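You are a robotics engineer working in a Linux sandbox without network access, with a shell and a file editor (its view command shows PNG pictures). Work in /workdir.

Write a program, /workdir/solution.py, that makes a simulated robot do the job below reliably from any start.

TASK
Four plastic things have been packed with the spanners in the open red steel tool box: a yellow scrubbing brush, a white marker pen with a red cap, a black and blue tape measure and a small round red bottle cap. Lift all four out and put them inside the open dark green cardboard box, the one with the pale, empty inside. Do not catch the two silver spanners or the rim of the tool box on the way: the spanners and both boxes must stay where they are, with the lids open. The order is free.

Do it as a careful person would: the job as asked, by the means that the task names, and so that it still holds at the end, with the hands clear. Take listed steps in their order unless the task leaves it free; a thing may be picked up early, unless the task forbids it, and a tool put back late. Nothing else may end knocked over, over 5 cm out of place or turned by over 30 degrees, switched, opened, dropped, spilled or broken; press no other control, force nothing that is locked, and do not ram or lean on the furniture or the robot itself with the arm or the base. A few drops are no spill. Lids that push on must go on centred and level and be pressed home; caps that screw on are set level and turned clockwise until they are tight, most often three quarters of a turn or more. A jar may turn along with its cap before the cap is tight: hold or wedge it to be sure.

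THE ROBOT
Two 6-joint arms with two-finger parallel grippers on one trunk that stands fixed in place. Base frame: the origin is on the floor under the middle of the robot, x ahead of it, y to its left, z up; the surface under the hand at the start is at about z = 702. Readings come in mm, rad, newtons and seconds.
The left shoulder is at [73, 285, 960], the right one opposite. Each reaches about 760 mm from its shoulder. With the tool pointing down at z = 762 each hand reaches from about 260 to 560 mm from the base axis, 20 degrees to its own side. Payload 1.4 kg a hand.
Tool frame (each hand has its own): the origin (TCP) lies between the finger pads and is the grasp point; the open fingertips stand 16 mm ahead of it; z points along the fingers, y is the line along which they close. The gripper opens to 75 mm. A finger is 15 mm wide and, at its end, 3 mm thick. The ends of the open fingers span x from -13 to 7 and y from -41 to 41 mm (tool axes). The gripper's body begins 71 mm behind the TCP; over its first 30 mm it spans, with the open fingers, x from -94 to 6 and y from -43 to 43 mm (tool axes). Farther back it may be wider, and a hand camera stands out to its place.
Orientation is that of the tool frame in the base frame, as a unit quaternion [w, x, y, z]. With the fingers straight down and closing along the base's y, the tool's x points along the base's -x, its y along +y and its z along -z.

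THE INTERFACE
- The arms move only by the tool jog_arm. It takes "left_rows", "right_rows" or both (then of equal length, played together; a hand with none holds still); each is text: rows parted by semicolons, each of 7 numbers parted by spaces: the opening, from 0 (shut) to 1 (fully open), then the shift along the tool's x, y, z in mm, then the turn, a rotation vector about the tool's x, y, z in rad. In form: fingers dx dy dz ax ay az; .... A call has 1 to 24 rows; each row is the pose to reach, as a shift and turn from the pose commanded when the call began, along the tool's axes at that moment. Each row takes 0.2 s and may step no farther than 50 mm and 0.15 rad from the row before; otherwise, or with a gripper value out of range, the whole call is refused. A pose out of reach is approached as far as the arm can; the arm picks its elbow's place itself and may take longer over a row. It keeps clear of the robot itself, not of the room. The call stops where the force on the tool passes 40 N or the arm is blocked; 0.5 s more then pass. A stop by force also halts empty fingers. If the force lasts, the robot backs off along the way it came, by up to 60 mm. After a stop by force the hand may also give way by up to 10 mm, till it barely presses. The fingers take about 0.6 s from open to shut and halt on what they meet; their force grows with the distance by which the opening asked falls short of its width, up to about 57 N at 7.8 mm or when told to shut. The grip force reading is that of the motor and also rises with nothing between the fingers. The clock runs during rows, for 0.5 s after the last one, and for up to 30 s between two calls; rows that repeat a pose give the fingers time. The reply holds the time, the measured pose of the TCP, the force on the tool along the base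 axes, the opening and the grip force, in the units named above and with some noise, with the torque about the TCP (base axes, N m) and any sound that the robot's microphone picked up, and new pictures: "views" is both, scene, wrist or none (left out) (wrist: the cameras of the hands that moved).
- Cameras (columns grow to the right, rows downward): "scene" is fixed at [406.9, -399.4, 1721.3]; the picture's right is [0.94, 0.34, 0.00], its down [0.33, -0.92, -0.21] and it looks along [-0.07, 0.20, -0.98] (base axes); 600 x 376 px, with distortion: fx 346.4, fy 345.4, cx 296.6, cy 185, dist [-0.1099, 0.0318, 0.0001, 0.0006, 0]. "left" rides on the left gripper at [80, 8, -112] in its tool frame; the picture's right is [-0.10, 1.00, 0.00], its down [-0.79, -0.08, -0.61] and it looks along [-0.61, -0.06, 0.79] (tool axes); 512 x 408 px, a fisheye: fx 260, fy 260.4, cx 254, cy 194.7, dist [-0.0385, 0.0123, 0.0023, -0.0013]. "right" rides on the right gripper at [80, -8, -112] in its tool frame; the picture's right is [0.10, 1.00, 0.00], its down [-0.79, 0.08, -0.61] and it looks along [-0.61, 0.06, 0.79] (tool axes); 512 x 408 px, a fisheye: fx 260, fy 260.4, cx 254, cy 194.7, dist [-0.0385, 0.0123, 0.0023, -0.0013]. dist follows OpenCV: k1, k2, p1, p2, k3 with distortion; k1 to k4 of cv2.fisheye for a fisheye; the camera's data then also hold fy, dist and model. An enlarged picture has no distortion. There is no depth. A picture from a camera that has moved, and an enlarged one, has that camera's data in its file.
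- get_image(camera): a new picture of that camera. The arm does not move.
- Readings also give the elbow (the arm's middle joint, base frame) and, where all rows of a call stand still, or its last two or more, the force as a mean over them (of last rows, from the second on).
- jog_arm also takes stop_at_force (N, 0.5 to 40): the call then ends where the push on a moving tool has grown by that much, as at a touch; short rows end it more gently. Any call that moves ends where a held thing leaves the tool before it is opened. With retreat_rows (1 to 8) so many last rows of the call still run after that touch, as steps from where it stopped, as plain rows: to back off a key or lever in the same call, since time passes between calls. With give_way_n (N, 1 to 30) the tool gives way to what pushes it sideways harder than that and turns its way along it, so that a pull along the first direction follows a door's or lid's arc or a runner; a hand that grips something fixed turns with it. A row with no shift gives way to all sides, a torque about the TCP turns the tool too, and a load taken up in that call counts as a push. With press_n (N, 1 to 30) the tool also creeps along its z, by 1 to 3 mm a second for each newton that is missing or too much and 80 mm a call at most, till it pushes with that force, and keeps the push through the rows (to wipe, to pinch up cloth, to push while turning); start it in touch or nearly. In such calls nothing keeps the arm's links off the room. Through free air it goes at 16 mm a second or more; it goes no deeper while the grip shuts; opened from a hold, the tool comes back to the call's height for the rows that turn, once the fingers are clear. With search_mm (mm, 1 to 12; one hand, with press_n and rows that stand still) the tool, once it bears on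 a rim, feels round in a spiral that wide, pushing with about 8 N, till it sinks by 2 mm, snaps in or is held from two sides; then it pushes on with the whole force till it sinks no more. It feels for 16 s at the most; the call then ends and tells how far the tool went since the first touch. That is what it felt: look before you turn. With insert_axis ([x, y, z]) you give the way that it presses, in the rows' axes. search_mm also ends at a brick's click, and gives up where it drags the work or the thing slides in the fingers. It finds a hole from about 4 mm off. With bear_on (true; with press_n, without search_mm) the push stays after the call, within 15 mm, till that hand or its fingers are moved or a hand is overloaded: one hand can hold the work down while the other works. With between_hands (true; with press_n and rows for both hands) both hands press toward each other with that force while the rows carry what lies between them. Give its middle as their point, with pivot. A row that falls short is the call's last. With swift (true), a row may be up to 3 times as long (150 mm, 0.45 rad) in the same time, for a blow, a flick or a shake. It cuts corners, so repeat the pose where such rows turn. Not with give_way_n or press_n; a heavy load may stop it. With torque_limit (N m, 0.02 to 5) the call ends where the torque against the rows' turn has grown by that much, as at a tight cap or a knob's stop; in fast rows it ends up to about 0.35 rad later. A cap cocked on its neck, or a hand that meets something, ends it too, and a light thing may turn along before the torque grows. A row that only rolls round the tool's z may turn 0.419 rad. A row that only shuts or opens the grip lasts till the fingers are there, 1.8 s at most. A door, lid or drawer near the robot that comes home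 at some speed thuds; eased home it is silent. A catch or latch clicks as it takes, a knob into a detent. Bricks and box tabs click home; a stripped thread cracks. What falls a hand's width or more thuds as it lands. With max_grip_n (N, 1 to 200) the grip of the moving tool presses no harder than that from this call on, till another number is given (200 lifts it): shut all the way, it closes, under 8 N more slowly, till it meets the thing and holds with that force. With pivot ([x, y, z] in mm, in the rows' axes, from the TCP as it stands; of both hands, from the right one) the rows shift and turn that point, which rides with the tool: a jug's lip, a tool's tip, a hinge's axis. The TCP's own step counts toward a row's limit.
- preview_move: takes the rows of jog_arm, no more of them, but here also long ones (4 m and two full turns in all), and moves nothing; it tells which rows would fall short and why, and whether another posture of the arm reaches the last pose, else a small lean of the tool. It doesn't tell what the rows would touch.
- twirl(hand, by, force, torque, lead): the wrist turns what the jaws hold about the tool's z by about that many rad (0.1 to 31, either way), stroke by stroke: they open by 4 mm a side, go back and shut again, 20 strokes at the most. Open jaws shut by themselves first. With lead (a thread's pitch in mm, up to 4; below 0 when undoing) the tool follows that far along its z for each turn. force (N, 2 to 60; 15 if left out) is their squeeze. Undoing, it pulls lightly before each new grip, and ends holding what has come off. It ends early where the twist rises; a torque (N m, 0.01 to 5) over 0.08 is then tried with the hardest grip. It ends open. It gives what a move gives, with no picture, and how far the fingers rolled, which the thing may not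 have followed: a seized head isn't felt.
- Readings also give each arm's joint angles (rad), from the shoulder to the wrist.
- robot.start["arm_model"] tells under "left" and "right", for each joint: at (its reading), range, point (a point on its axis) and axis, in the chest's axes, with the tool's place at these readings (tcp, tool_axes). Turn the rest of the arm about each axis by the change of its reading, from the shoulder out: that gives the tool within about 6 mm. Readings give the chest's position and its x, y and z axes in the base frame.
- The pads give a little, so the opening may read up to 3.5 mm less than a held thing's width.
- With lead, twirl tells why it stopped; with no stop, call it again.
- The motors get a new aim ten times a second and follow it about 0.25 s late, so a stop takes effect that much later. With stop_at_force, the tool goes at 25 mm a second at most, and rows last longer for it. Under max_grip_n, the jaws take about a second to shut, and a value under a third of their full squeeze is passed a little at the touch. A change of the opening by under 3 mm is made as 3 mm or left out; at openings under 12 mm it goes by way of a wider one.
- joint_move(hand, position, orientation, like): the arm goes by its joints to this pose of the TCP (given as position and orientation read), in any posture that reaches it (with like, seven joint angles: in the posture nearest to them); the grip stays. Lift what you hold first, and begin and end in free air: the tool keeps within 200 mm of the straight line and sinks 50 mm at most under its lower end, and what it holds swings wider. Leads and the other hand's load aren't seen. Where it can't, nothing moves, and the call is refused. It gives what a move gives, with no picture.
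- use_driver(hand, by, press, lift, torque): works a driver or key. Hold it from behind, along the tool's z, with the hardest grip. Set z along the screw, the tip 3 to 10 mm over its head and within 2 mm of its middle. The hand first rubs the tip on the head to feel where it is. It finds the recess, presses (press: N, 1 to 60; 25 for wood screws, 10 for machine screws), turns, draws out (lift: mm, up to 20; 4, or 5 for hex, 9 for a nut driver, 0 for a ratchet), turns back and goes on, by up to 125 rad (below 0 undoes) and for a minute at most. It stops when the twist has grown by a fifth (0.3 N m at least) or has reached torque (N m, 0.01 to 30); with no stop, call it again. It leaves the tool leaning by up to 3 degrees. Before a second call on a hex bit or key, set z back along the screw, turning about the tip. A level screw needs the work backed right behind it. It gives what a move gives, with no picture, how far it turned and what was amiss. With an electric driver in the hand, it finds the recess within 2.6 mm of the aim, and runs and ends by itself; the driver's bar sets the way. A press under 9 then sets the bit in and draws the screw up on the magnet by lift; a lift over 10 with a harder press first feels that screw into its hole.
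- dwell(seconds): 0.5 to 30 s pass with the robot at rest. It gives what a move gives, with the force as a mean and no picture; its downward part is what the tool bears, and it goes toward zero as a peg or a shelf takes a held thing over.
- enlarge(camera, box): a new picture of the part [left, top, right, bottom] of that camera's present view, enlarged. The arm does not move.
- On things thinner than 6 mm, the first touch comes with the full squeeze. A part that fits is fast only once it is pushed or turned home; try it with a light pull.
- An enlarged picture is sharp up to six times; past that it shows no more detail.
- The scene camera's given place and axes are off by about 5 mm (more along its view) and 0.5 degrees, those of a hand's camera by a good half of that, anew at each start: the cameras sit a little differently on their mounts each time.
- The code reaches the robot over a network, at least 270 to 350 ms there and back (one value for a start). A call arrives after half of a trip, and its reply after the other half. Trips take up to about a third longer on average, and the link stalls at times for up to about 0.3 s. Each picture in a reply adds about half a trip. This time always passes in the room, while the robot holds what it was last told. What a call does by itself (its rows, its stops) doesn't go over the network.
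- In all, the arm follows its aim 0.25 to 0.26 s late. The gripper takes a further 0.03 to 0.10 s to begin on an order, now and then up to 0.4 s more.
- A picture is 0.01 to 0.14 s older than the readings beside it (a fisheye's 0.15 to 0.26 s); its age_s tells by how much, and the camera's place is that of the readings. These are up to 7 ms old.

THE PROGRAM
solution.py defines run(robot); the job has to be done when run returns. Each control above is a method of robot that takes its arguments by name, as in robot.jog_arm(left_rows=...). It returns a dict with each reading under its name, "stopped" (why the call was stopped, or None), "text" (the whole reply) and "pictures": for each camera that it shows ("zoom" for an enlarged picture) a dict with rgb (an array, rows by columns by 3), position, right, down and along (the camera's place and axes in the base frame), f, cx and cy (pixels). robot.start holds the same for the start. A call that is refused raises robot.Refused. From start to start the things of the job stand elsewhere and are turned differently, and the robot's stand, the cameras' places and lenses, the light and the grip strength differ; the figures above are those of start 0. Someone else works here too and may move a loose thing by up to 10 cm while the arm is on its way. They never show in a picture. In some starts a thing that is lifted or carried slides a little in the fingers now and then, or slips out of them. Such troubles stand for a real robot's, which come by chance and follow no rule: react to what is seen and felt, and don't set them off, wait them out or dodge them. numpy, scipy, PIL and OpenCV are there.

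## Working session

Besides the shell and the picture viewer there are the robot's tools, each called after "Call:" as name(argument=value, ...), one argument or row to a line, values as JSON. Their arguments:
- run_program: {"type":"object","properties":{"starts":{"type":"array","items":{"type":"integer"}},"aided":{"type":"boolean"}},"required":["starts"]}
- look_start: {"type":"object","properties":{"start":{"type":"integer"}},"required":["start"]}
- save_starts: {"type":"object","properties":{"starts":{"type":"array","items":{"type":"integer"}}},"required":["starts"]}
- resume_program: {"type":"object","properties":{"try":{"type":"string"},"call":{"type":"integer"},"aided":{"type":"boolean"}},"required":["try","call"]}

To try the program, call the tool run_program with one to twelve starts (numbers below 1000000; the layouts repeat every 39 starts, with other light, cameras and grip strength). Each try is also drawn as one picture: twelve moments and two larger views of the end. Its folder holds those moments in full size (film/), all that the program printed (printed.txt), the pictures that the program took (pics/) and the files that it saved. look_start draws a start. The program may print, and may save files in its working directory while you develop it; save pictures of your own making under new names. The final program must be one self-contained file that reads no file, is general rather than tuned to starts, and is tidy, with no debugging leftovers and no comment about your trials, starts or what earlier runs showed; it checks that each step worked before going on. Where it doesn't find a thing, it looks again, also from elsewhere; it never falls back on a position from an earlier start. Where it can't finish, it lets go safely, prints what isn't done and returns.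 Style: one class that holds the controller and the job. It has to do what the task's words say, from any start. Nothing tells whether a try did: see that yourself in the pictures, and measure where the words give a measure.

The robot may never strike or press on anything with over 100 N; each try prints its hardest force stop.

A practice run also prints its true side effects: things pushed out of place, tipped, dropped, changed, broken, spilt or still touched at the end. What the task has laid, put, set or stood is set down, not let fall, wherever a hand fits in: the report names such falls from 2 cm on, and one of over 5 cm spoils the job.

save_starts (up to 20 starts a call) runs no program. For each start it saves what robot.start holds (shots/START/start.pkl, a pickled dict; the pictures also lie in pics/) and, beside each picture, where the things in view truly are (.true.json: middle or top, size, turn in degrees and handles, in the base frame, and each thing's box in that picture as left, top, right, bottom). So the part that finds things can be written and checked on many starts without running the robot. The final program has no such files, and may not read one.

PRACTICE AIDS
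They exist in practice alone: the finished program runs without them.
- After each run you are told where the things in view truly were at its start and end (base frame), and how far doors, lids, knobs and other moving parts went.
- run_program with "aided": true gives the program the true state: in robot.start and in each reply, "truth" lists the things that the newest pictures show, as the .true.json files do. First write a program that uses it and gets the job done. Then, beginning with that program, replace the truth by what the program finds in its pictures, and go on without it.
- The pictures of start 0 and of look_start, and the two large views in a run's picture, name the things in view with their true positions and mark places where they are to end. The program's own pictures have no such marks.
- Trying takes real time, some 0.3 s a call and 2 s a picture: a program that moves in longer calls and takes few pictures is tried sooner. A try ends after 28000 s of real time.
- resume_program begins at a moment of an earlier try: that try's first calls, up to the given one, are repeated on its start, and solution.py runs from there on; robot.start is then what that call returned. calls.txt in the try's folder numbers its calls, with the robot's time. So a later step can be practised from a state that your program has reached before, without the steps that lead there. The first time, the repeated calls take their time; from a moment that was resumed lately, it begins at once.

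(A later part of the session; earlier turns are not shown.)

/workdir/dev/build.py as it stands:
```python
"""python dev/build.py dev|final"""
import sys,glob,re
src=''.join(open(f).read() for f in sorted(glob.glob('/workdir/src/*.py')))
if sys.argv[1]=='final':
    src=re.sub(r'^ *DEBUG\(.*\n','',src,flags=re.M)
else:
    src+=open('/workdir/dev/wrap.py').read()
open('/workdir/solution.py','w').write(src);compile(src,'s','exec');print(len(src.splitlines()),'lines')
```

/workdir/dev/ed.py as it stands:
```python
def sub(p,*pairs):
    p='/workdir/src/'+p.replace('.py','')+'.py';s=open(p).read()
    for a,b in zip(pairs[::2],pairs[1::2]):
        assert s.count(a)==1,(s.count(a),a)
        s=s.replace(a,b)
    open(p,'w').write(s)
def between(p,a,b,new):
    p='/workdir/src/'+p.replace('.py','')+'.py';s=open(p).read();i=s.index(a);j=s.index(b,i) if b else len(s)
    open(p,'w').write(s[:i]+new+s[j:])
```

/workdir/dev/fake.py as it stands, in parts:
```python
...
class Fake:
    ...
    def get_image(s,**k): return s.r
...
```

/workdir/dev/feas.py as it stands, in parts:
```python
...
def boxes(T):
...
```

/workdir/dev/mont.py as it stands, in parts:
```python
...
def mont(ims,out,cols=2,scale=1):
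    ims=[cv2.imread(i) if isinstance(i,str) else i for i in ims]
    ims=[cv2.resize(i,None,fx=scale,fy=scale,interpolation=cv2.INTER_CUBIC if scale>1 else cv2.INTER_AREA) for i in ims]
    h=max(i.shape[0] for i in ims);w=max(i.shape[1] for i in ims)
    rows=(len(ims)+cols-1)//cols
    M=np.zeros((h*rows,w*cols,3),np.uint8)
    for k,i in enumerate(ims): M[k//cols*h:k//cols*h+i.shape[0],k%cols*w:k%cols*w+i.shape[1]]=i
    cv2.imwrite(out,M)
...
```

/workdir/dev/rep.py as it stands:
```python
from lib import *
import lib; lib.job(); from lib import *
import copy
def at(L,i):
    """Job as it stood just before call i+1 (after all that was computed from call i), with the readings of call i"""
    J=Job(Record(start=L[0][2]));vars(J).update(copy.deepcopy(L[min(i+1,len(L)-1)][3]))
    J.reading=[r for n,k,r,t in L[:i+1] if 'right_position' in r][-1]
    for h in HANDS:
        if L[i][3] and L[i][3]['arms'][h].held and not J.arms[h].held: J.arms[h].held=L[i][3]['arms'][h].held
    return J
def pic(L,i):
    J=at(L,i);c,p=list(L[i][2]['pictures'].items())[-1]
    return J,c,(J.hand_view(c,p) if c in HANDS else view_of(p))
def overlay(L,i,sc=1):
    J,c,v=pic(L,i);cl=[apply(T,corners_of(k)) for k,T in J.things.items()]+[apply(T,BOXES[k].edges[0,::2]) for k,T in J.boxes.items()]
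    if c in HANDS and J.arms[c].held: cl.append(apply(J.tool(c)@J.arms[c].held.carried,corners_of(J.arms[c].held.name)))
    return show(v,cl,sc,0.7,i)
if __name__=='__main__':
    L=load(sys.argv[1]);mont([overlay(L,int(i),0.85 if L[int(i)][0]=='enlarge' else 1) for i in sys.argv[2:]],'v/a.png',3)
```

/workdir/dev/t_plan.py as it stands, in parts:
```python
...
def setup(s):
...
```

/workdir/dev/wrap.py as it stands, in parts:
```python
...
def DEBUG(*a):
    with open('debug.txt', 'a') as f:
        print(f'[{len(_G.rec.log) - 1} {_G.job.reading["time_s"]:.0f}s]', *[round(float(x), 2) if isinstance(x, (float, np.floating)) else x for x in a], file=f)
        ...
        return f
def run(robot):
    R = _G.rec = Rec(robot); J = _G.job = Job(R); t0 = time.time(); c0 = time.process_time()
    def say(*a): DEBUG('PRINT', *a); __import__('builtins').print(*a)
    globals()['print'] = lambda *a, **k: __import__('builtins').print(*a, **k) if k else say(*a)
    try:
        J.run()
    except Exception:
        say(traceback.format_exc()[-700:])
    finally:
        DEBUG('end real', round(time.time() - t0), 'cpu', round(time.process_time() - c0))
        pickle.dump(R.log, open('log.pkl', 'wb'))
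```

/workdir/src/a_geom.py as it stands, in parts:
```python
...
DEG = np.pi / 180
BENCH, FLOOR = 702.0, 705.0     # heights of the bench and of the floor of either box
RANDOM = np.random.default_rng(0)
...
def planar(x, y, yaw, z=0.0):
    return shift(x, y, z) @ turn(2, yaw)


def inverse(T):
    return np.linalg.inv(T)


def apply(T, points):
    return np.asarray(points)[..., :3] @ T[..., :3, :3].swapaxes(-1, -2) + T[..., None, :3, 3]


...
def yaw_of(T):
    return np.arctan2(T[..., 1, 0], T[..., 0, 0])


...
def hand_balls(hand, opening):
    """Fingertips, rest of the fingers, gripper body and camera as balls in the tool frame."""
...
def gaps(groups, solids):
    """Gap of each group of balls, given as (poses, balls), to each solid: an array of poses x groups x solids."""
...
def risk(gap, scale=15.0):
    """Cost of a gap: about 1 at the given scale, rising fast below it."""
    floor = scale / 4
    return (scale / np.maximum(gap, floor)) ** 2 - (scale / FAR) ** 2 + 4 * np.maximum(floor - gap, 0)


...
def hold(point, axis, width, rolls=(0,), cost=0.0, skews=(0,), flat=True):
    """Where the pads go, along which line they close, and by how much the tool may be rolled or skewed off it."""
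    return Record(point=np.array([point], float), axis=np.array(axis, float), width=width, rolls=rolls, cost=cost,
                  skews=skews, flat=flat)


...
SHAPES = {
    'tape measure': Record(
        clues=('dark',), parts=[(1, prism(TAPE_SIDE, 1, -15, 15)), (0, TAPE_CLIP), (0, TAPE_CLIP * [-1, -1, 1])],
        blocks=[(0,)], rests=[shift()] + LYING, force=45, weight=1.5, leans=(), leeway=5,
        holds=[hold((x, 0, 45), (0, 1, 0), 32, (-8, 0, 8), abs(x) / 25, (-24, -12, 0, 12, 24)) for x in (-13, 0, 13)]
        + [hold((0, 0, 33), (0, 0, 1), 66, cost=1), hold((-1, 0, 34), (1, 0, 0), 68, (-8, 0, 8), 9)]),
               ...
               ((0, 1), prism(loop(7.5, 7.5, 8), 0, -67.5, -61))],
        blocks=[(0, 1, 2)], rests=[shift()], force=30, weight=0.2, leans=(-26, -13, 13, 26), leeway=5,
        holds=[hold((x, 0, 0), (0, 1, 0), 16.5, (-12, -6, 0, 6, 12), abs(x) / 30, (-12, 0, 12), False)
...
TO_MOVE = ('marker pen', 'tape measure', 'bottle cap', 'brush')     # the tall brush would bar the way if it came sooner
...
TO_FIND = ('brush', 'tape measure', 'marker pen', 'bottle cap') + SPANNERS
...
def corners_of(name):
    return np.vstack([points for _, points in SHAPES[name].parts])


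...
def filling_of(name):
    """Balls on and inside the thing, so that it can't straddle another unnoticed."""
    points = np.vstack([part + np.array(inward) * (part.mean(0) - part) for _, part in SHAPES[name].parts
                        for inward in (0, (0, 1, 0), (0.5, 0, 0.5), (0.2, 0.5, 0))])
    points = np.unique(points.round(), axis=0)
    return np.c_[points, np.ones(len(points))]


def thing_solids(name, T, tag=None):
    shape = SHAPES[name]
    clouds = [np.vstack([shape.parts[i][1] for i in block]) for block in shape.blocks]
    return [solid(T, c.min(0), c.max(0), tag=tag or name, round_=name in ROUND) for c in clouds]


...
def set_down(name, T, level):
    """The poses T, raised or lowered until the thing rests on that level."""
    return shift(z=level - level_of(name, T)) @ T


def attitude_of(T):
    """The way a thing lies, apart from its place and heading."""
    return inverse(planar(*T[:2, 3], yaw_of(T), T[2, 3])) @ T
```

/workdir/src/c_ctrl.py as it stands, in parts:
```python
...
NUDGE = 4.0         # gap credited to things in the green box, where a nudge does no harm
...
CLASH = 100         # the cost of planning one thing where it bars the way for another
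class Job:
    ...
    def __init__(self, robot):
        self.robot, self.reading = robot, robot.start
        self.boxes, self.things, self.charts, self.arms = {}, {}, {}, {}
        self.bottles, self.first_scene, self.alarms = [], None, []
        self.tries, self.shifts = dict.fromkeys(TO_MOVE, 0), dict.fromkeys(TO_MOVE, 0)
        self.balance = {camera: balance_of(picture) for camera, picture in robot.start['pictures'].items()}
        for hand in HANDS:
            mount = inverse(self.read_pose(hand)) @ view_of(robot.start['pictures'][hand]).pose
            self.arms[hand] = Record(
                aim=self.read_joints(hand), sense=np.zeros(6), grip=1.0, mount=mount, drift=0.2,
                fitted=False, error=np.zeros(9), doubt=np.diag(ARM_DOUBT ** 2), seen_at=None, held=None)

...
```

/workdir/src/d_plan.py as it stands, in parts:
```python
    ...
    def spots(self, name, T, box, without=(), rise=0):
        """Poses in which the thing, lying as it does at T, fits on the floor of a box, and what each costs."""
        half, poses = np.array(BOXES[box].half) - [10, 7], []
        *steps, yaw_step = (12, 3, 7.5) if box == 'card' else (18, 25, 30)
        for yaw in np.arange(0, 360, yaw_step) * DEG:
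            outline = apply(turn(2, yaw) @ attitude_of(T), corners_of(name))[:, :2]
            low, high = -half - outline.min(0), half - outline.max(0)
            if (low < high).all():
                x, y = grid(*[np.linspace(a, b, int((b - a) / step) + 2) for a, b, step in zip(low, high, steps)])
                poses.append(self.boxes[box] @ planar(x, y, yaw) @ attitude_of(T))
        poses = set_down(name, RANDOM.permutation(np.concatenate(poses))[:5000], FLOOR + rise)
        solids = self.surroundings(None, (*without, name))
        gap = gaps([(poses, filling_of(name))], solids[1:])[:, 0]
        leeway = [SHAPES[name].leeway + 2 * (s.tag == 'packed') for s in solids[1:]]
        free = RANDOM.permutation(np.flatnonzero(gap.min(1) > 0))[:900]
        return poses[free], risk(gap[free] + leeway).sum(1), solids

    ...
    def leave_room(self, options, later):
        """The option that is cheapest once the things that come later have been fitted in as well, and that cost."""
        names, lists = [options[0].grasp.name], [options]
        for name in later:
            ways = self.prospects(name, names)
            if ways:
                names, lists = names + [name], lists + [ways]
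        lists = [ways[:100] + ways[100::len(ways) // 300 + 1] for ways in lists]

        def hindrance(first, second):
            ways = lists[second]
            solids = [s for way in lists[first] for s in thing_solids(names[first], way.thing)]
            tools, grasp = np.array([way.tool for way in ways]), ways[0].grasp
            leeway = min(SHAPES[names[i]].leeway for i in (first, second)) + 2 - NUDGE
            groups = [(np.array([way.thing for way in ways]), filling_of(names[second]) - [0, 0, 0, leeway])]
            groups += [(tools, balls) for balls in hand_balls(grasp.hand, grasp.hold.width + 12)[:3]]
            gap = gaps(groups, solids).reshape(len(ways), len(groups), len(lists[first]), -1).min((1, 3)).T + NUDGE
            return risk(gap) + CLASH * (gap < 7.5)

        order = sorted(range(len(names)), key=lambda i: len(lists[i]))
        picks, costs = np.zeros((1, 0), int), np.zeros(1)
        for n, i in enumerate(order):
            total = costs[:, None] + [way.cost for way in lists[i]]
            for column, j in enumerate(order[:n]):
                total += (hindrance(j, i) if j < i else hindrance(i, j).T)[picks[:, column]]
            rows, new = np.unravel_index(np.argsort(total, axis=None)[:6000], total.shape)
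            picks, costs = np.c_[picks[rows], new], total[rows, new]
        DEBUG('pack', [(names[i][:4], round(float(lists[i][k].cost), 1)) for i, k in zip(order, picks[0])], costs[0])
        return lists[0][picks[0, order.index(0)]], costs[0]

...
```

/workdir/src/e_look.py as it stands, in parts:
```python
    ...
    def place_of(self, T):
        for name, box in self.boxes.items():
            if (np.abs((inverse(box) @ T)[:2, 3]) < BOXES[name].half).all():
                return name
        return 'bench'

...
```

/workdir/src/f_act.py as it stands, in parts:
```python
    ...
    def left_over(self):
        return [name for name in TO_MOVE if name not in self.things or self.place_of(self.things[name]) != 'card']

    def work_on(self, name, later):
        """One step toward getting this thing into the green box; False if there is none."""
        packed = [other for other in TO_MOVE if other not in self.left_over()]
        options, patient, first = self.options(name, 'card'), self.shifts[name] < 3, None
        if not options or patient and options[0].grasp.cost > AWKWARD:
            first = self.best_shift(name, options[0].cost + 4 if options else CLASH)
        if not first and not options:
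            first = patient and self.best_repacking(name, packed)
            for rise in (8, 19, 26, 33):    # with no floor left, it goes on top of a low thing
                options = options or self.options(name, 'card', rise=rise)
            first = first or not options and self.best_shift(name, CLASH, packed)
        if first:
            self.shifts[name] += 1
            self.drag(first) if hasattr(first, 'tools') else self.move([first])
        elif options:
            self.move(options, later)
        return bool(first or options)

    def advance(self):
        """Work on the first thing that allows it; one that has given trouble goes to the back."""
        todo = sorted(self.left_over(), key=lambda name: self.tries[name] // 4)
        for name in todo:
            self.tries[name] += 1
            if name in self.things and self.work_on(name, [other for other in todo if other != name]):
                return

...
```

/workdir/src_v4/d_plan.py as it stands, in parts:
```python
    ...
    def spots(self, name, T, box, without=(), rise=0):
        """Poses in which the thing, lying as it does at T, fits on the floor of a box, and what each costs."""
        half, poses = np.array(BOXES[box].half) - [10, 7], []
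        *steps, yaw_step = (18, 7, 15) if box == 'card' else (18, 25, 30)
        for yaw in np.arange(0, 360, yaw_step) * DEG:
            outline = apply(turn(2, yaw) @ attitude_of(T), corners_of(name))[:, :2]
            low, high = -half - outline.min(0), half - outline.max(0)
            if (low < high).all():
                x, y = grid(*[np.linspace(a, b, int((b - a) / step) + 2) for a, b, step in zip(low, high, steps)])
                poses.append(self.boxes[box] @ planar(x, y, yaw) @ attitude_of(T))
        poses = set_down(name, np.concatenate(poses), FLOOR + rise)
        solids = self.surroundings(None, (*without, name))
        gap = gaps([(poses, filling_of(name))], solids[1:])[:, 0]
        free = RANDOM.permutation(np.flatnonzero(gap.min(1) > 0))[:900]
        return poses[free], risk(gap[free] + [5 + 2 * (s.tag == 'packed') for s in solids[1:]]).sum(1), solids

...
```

View /workdir/v/a.png

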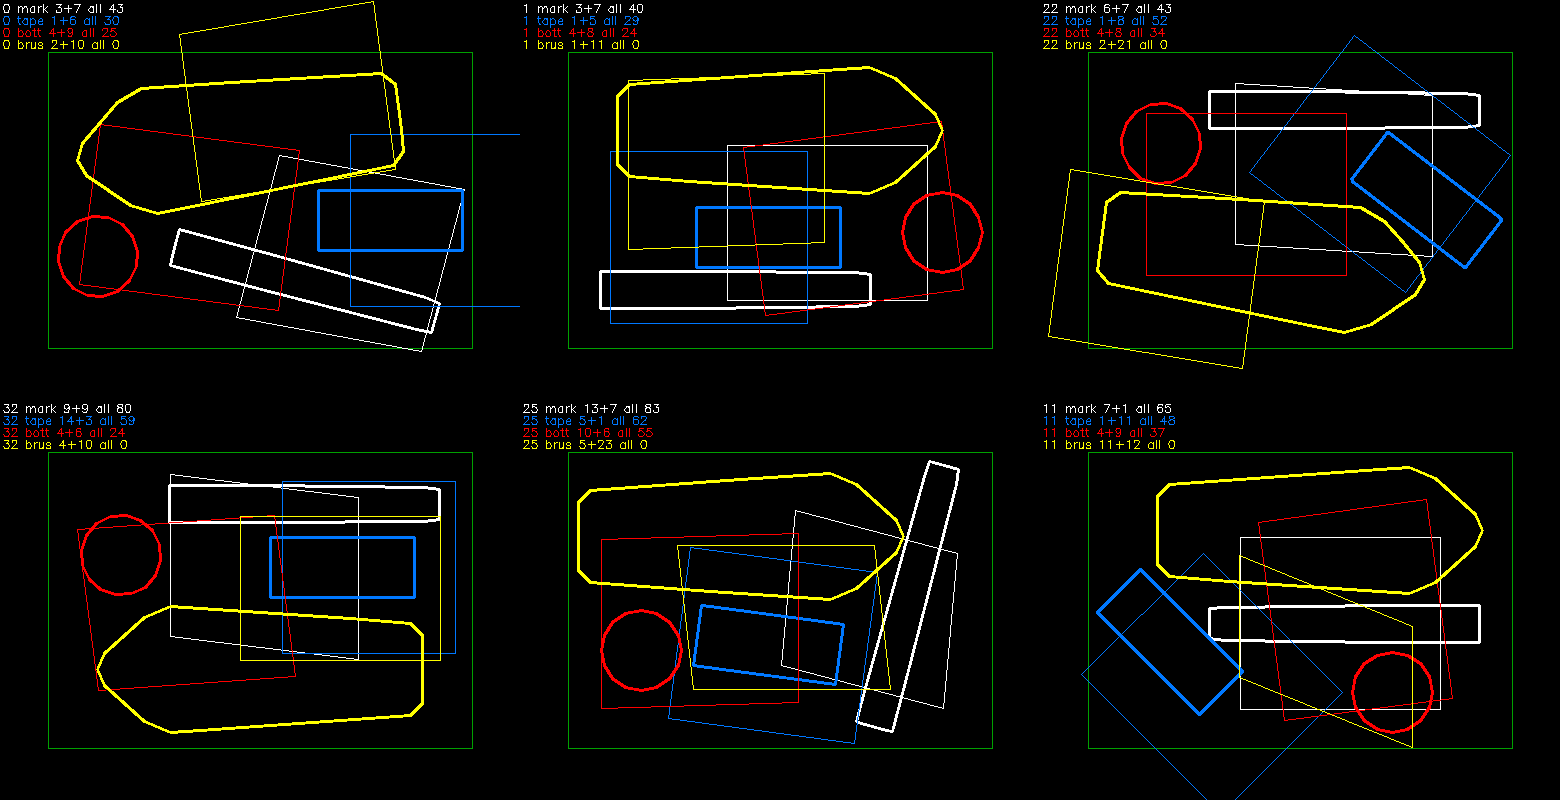

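```bash
cd /workdir && cat > /tmp/e.py <<'E'
from ed import *
sub('d_plan',"(12, 3, 7.5) if box == 'card'","(18, 7, 15) if box == 'card'",
'''                poses.append(self.boxes[box] @ planar(x, y, yaw) @ attitude_of(T))
        poses = set_down(name, RANDOM.permutation(np.concatenate(poses))[:5000], FLOOR + rise)
''','''                poses.append(planar(x, y, yaw))
        poses = RANDOM.permutation(np.concatenate(poses))
        if box == 'card' and name in self.berths:       # try many close to the place that was meant for it
            poses = np.vstack([planar(*(self.berths[name] + RANDOM.normal(size=(450, 3)) * [9, 6, 7 * DEG]).T), poses])
        poses = set_down(name, self.boxes[box] @ poses @ attitude_of(T), FLOOR + rise)
''',
"free = RANDOM.permutation(np.flatnonzero(gap.min(1) > 0))[:900]","free = np.flatnonzero(gap.min(1) > 0)[:900]",
'''        DEBUG('pack',''','''        for i, pick in zip(order, picks[0]):
            berth = inverse(self.boxes['card']) @ lists[i][pick].thing
            self.berths[names[i]] = np.r_[berth[:2, 3], yaw_of(berth)]
        DEBUG('pack',''')
sub('c_ctrl',"self.boxes, self.things, self.charts, self.arms = {}, {}, {}, {}","self.boxes, self.things, self.berths, self.charts, self.arms = {}, {}, {}, {}, {}")
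sub('f_act','''        if not options or patient and''','''        if options and later:       # a rough plan for all, to be refined below
            self.leave_room(options, later)
            options = self.options(name, 'card')
        if not options or patient and''')
E
./py /tmp/e.py; cat > dev/t_pack.py <<'E'
from t_plan import *
from multiprocessing import Pool
def one(s):
    J=setup(s);im=np.zeros((400,520,3),np.uint8);C=inverse(J.boxes['card']);t=time.time()
    px=lambda p:np.int32((apply(C,p)[:,:2]*[2,-2]+[260,220]))
    cv2.rectangle(im,(260-212,220-148),(260+212,220+148),(0,160,0));y=[12]
    def move(options,later=()):
        w,c=J.leave_room(options,later) if later else (options[0],0);g=w.grasp;J.arms[g.hand].seen_at=g.q;J.things[g.name]=w.thing
        if J.place_of(w.thing)!='card': return
        col=[(255,255,255),(255,120,0),(0,0,255),(0,255,255)][TO_MOVE.index(g.name)]
        cv2.polylines(im,[cv2.convexHull(px(apply(w.thing,corners_of(g.name))))],True,col,2)
        cv2.putText(im,f'{s} {g.name[:4]} {g.cost:.0f}+{w.cost-g.cost:.0f} all {c:.0f} {time.time()-t:.0f}s',(2,y[0]),0,0.5,col);y[0]+=15
    def drag(w): J.things[w.name]=w.thing
    J.move,J.drag=move,drag
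    while not all(J.tries[n]>=8 for n in J.left_over()): J.advance()
    return cv2.resize(im,None,fx=0.7,fy=0.7,interpolation=cv2.INTER_AREA)
with Pool(2) as p: mont(p.map(one,map(int,sys.argv[1:])),'v/a.png',4)
E
sed -i 's/^cd \/workdir; /cd \/workdir; OMP_NUM_THREADS=1 OPENBLAS_NUM_THREADS=1 /' py; time ./py dev/t_pack.py 0 1 22 32 25 11 55 29 18 33 28 36
```

```text
real	4m50.548s
user	8m53.521s
sys	0m25.623s
```

View /workdir/v/a.png

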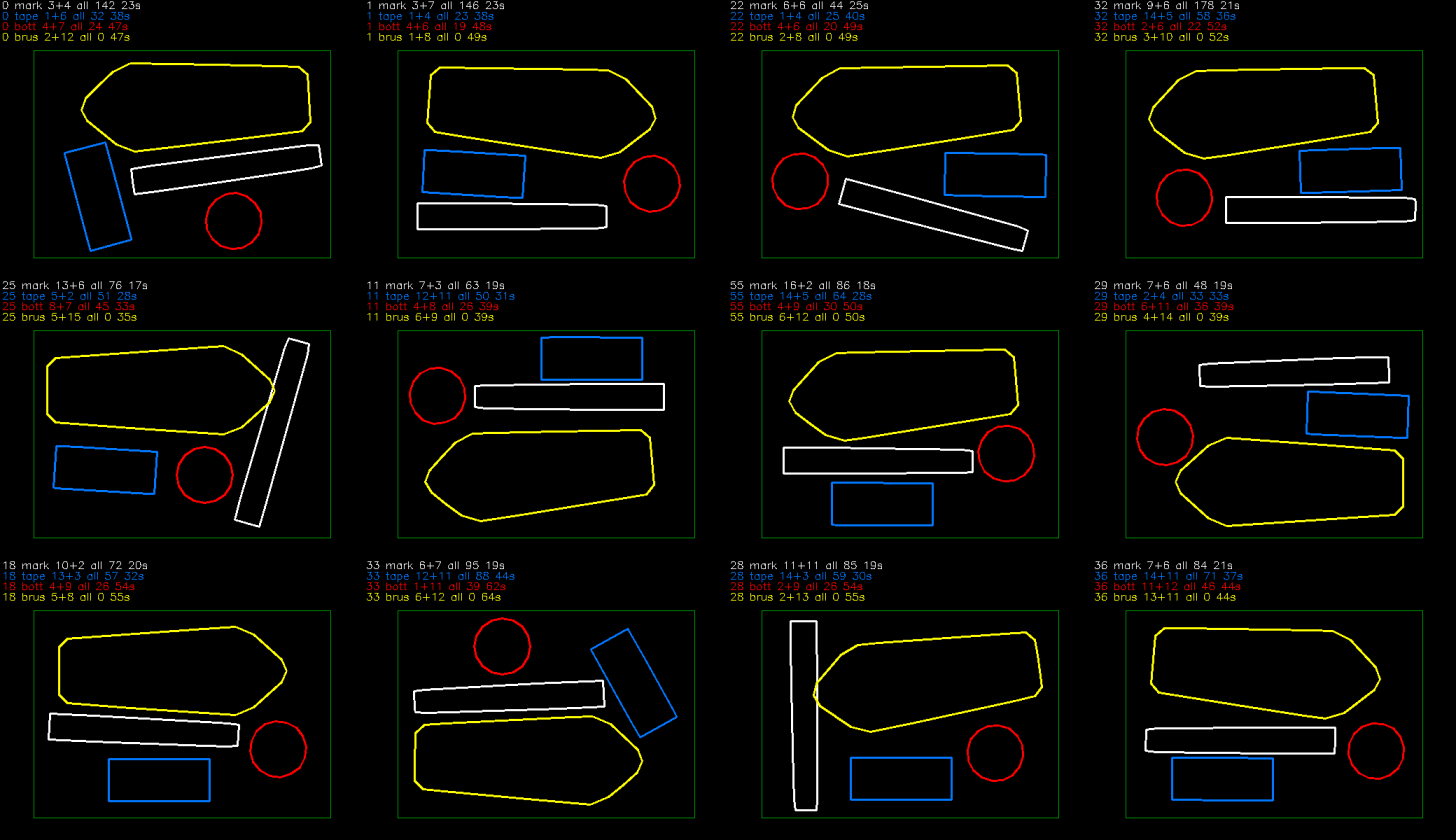

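```bash
cd /workdir && cat > /tmp/e.py <<'E'
from ed import *
between('d_plan','        def hindrance(','        picks, costs = np.zeros','''        def hindrance(first, second):
            ways = lists[second]
            solids = [s for way in lists[first] for s in thing_solids(names[first], way.thing)]
            tools, grasp = np.array([way.tool for way in ways]), ways[0].grasp
            groups = [(np.array([way.thing for way in ways]), filling_of(names[second]))]
            groups += [(tools, balls) for balls in hand_balls(grasp.hand, grasp.hold.width + 12)[:3]]
            gap = gaps(groups, solids).reshape(len(ways), len(groups), len(lists[first]), -1).min(3).T
            of_thing, of_hand = gap[:, 0], gap[:, 1:].min(1) + NUDGE
            leeway = min(SHAPES[names[i]].leeway for i in (first, second)) + 2
            return risk(np.minimum(of_thing + leeway, of_hand)) + CLASH * ((of_thing < 0.5) | (of_hand < 7.5))

        order = sorted(range(len(names)), key=lambda i: TO_FIND.index(names[i]))       # the bulkiest first
''')
sub('a_geom','leans=(), leeway=5','leans=(), leeway=4','leans=(-26, -13, 13, 26), leeway=5','leans=(-26, -13, 13, 26), leeway=3')
E
./py /tmp/e.py; time ./py dev/t_pack.py 0 1 22 32 25 11 55 29 18 33 28 36
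```

```text
real	7m6.197s
user	11m36.209s
sys	1m5.832s
```

View /workdir/v/a.png

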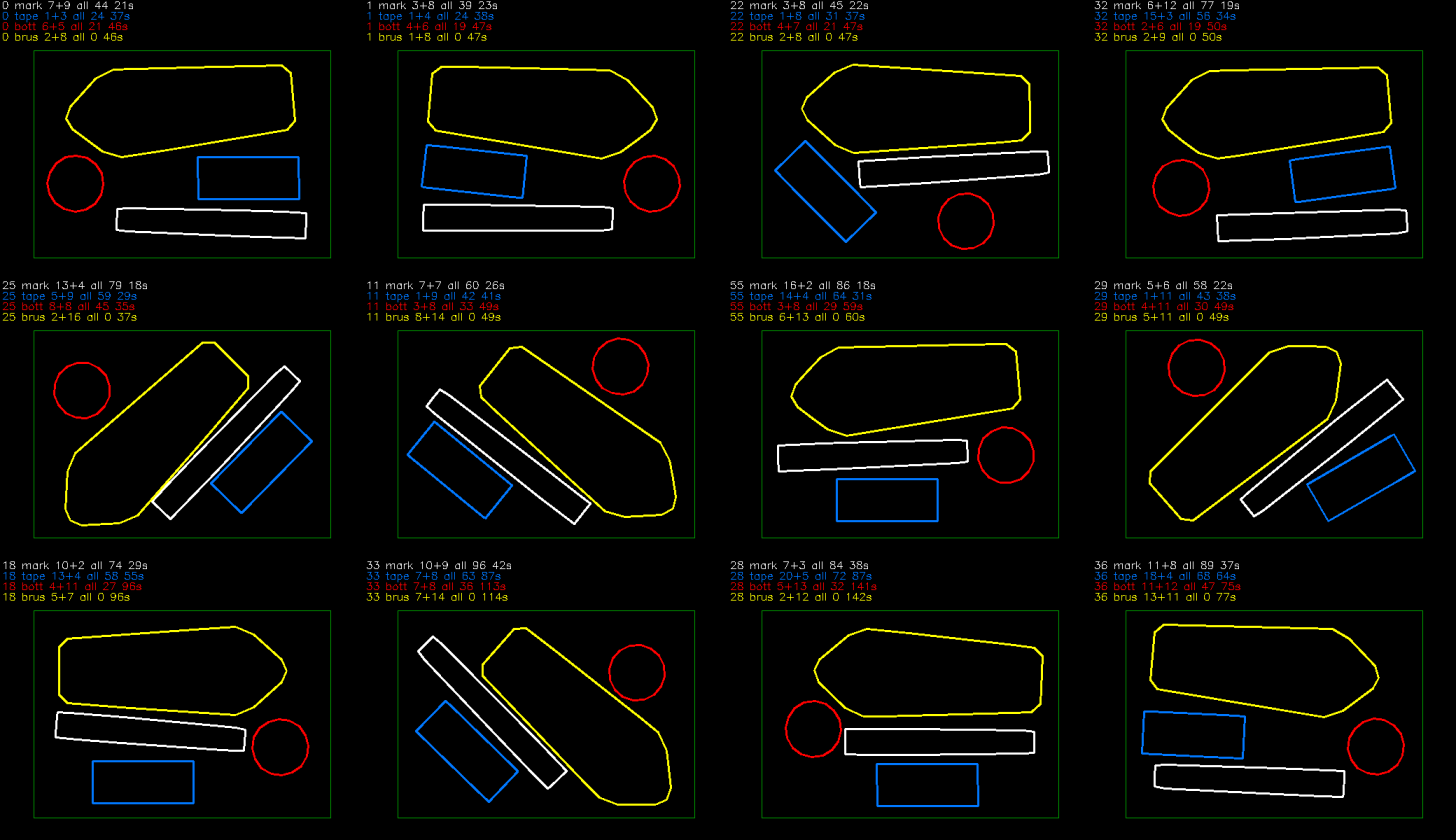

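```bash
cd /workdir && ./py - <<'E'
s=open('dev/wrap.py').read()
s=s.replace('''def run(robot):
''','''def run(robot):
    if set(robot.start.get('pictures') or {}) != {'scene', 'left', 'right'}:
        reps = {c: robot.get_image(camera=c) for c in ('scene', 'left', 'right')}
        st = dict(robot.dwell(seconds=0.5)); st['pictures'] = {c: r['pictures'][c] for c, r in reps.items()}
        class Resumed:
            start = st
            def __getattr__(s, n, r=robot): return getattr(r, n)
        robot = Resumed()
''')
open('dev/wrap.py','w').write(s)
E
python dev/build.py dev; sed -n 116,122p runs/012_start64/calls.txt | cut -c1-100
```

```text
1884 lines
116 428.4 s get_image
117 428.9 s enlarge
118 429.8 s enlarge
119 434.4 s get_image
120 434.9 s enlarge
121 435.9 s enlarge
122 440.1 s get_image
```

Call:
resume_program(
  try="012_start64",
  call=128,
)

```text
start 64: the program ran to its end; ended at 743 s after 79 calls; force stops 0; side effects: none; picture: runs/015_start64/film.png
truly, at the start (base frame, mm): scrubbing brush middle [719.0, 53.0, 747.0], turned -90.0 degrees; green brake pad box middle [543.0, -314.0, 737.0], turned 13.0 degrees; marker pen middle [599.0, 50.0, 714.0], turned -90.0 degrees; tape measure middle [488.0, 90.0, 738.0], turned -90.0 degrees; lid middle [489.0, 0.0, 716.0], turned -90.0 degrees; spanner middle [664.0, 87.0, 709.0], turned -90.0 degrees; spanner middle [549.0, 60.0, 708.0], turned -90.0 degrees; green brake pad box lid middle [507.0, -157.0, 840.0], turned to 150.0 degrees (shut 0.0, open 150.0); left tool box latch middle [469.0, -59.0, 764.0], turned to 0.0 degrees (shut 0.0, open 60.0); tool box lid middle [609.0, 236.0, 896.0], turned to 100.0 degrees (shut 0.0, open 100.0); fuel bottle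 cap middle [700.0, -250.0, 886.0], turned -90.0 degrees; red tool box middle [609.0, 70.0, 740.0], turned 0.0 degrees; fuel bottle middle [700.0, -250.0, 797.0], turned -90.0 degrees
truly, at the end (base frame, mm): scrubbing brush middle [533.0, -279.0, 733.0], turned 13.0 degrees; green brake pad box middle [552.0, -306.0, 737.0], turned 11.0 degrees; marker pen middle [581.0, -345.0, 714.0], turned 173.0 degrees; tape measure middle [639.0, -307.0, 738.0], turned -91.0 degrees; lid middle [604.0, -241.0, 716.0], turned 111.0 degrees; spanner middle [664.0, 87.0, 709.0], turned -90.0 degrees; spanner middle [560.0, 63.0, 708.0], turned -96.0 degrees
truly, parts that move: green brake pad box lid turns from 0 (shut) to 150 (open) degrees: 150 at the start, 150 to 150 on the way, 150 at the end; left tool box latch turns from 0 (shut) to 60 (open) degrees: 0 at the start, 0 to 0 on the way, 0 at the end; tool box lid turns from 0 (shut) to 100 (open) degrees: 100 at the start, 100 to 100 on the way, 100 at the end; right tool box latch turns from 0 (shut) to 60 (open) degrees: 0 at the start, 0 to 0 on the way, 0 at the end; parts scale tare button slides from 0 (shut) to 2 (open) mm: -0 at the start, -0 to -0 on the way, -0 at the end
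Trouble: the right hand does not get to the brush
Trouble: the right hand did not get hold of the brush
All four things are in the green box.
```

```bash
cd /workdir && grep -v "recheck\|register" runs/015_start64/debug.txt | cut -c1-130
```

```text
[2 453s] map card True [ 544.1 -311.1] 13.88 0.86
[3 453s] map steel True [605.5  72.7] 0.56 0.98
[3 453s] bottle [ 699.9 -245.6] 4541.26
[3 453s] bottle [1011.4  -65.3] 1749.25
[3 453s] found long spanner steel [660.4  90.7 705. ] -89.48 1.0
[3 453s] found short spanner steel [473.3  79.6 705. ] 117.12 1.0
[3 453s] found tape measure card [ 605.9 -302.1  720. ] -98.82 0.0
[3 453s] found marker pen card [ 574.9 -348.   714.2] 176.85 1.0
[3 453s] found bottle cap card [ 476.4 -354.5  716. ] 20.21 1.0
[5 453s] map card False [ 544.7 -310.9] 14.03 0.87
[6 453s] map steel False [605.7  72.4] 0.51 0.98
[10 497s] fingers [-1.2 -0.9 -1.9] 0.98
[15 535s] map card False [ 544.9 -311.2] 14.12 0.88
[16 535s] map steel False [605.6  72.4] 0.52 0.98
[16 535s] found brush steel [558.  108.9 748.1] -60.99 -0.37
[16 535s] move brush right 6.54 50.43 width 37 to [ 528.3 -324.9  756.1]
[23 567s] PRINT Trouble: the right hand does not get to the brush
[23 567s] 
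[27 578s] map card False [ 545.  -311.1] 14.14 0.89
[28 578s] map steel False [605.5  72.5] 0.56 0.98
[28 578s] found brush steel [557.7 108.9 748.1] -61.22 -0.37
[28 578s] move brush right 5.33 49.18 width 37 to [ 528.3 -324.8  756.1]
[35 615s] grip brush 0.0 [-3.  -6.7 -3.5]
[38 628s] PRINT Trouble: the right hand did not get hold of the brush
[38 628s] 
[40 628s] map card False [ 545.  -311.1] 14.12 0.88
[41 628s] map steel False [605.6  72.4] 0.51 0.98
[41 628s] found brush steel [458.8  56.4 748.1] -64.88 -0.37
[41 628s] found short spanner steel [556.9  65.3 705. ] -95.38 1.0
[41 628s] pack [('brus', 46.6), ('bott', 24.0)] 74.06
[41 628s] move bottle cap right 7.69 23.95 width 40 to [ 596.  -247.6  716. ]
[43 647s] box [-4.7 -9.3 -3.2] 0.93
[44 650s] box [ 1.6 -0.6 -0.8] 0.98
[47 656s] grip bottle cap 40.2 [-5.7  0.9 -4.6]
[48 662s] box [-4.3 -2.1 -0.3] 0.91
[50 668s] put bottle cap [1.7 0.9 3.4] [-6.2, -0.2, 5.1] 39.3
[55 679s] map card False [ 555.6 -307.5] 12.96 0.88
[56 679s] map card True [ 556.  -307.4] 13.01 0.88
[57 679s] map steel False [605.5  72.5] 0.54 0.98
[57 679s] found brush steel [459.1  56.4 748.1] -64.82 -0.37
[57 679s] found tape measure card [ 642.5 -306.8  705. ] -86.71 1.0
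[57 679s] found bottle cap card [ 601.8 -242.7  716. ] 19.35 1.0
[57 679s] move brush right 7.39 70.65 width 37 to [ 540.4 -320.6  748.1]
[64 715s] grip brush 36.3 [-0.1 -1.9  3.9]
[66 723s] box [3.9 5.6 2.2] 0.89
[67 726s] box [ 1.2  0.6 -2.1] 0.94
[69 730s] put brush [ 6.2 -5.4  0.3] [2.7, -2.3, 2.7] 36.0
[74 740s] map card False [ 553.6 -303. ] 12.03 0.91
[75 740s] map steel False [605.7  72.6] 0.47 0.98
[75 740s] PRINT All four things are in the green box.
[75 740s] end real 839 cpu 127
```

View /workdir/runs/015_start64/film.png

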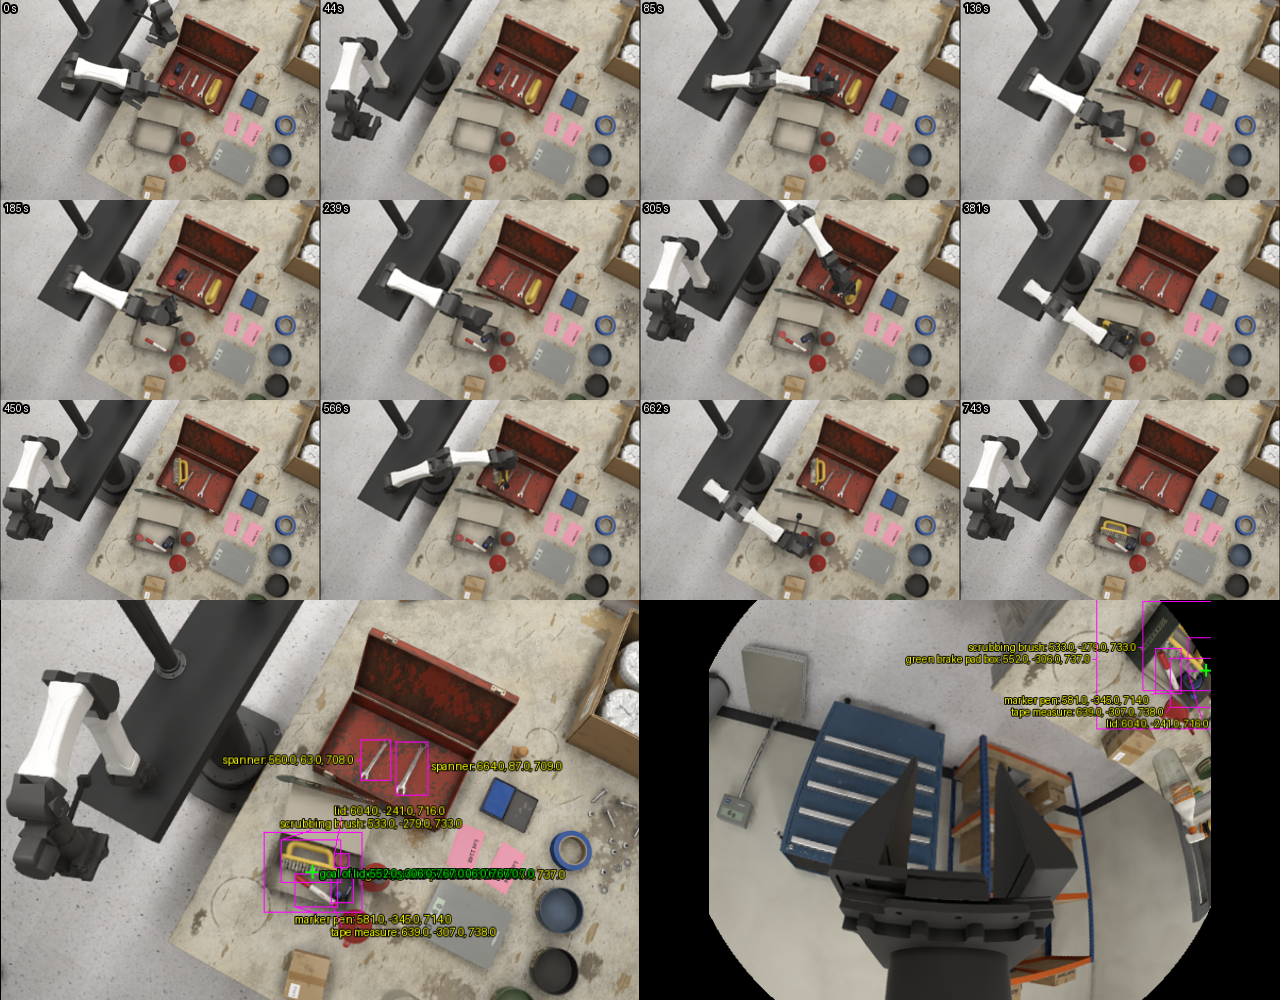

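```bash
cd /workdir && ./py dev/rep.py 015_start64 16 20 21 22 41 15 2>&1 | tail -3; sed -n 1,40p runs/015_start64/debug.txt | grep "recheck brush\|register" | cut -c1-100
```

```text
    J=at(L,i);c,p=list(L[i][2]['pictures'].items())[-1]
                  ~~~~~~~~~~~~~~~~~~~~~~~~~~~~~~~~~^^^^
IndexError: list index out of range
[8 489s] register 276 [-3.7  6.2 -1.8]
[9 497s] register 244 [-3.   0.4  1.3]
[11 515s] register 195 [-1.4  0.4 -2.8]
[12 524s] register 185 [-2.4 -2.5  1. ]
[18 548s] register 399 [  0.3 -10.2  -7.5]
[20 560s] register 399 [ 1.5 -8.7 -2.3]
[20 560s] recheck brush 0.99 0.01 0.19 [  0.9 -10.3]
[21 563s] register 296 [1.5 0.4 1.7]
[21 563s] recheck brush 0.91 0.29 0.41 [  3.6 -12.1]
```

View /workdir/v/a.png

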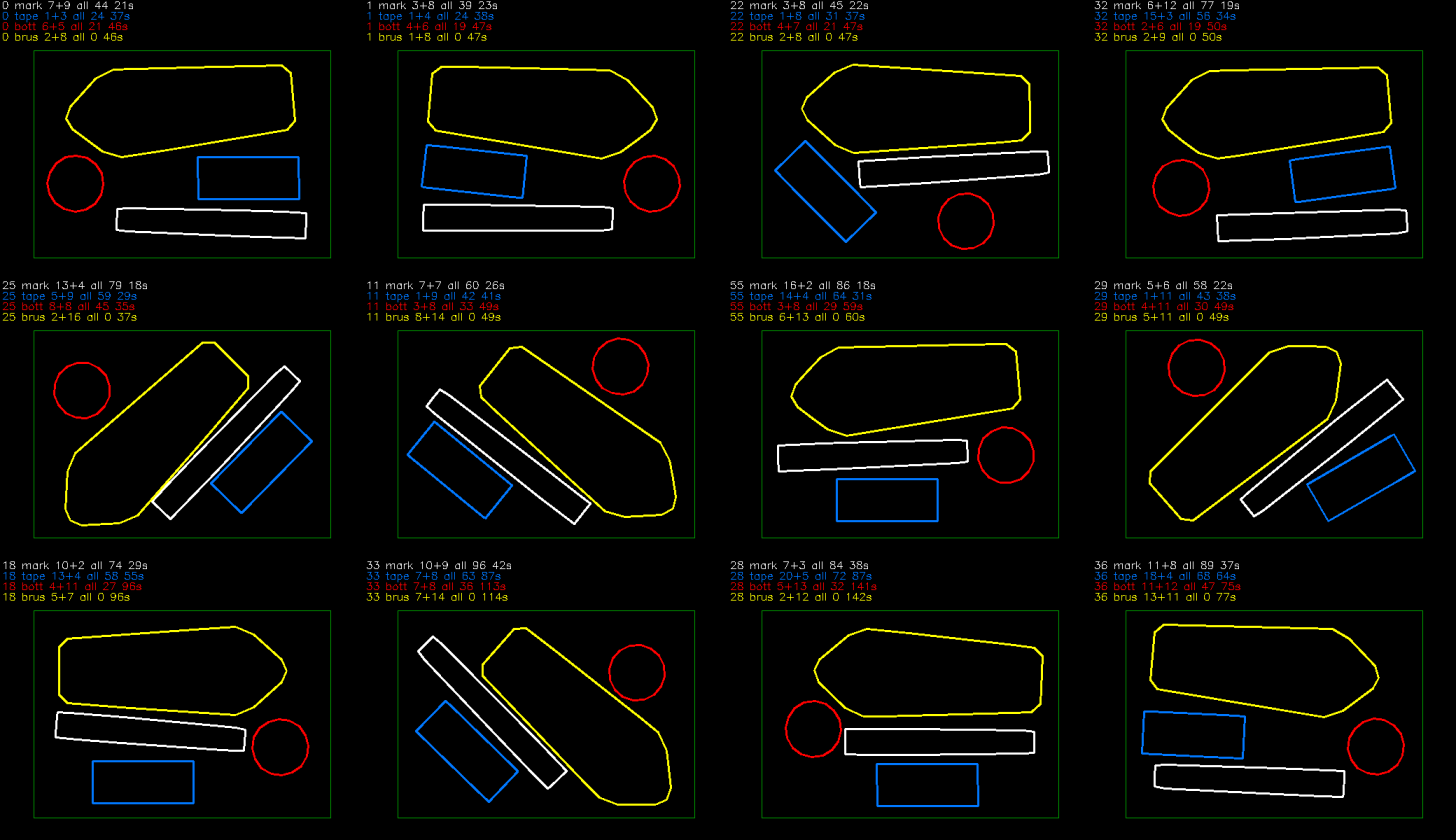

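```bash
cd /workdir && ./py dev/rep.py 015_start64 16 20 21 41 15 3 2>&1 | tail -3
```

```text
(no output)
```

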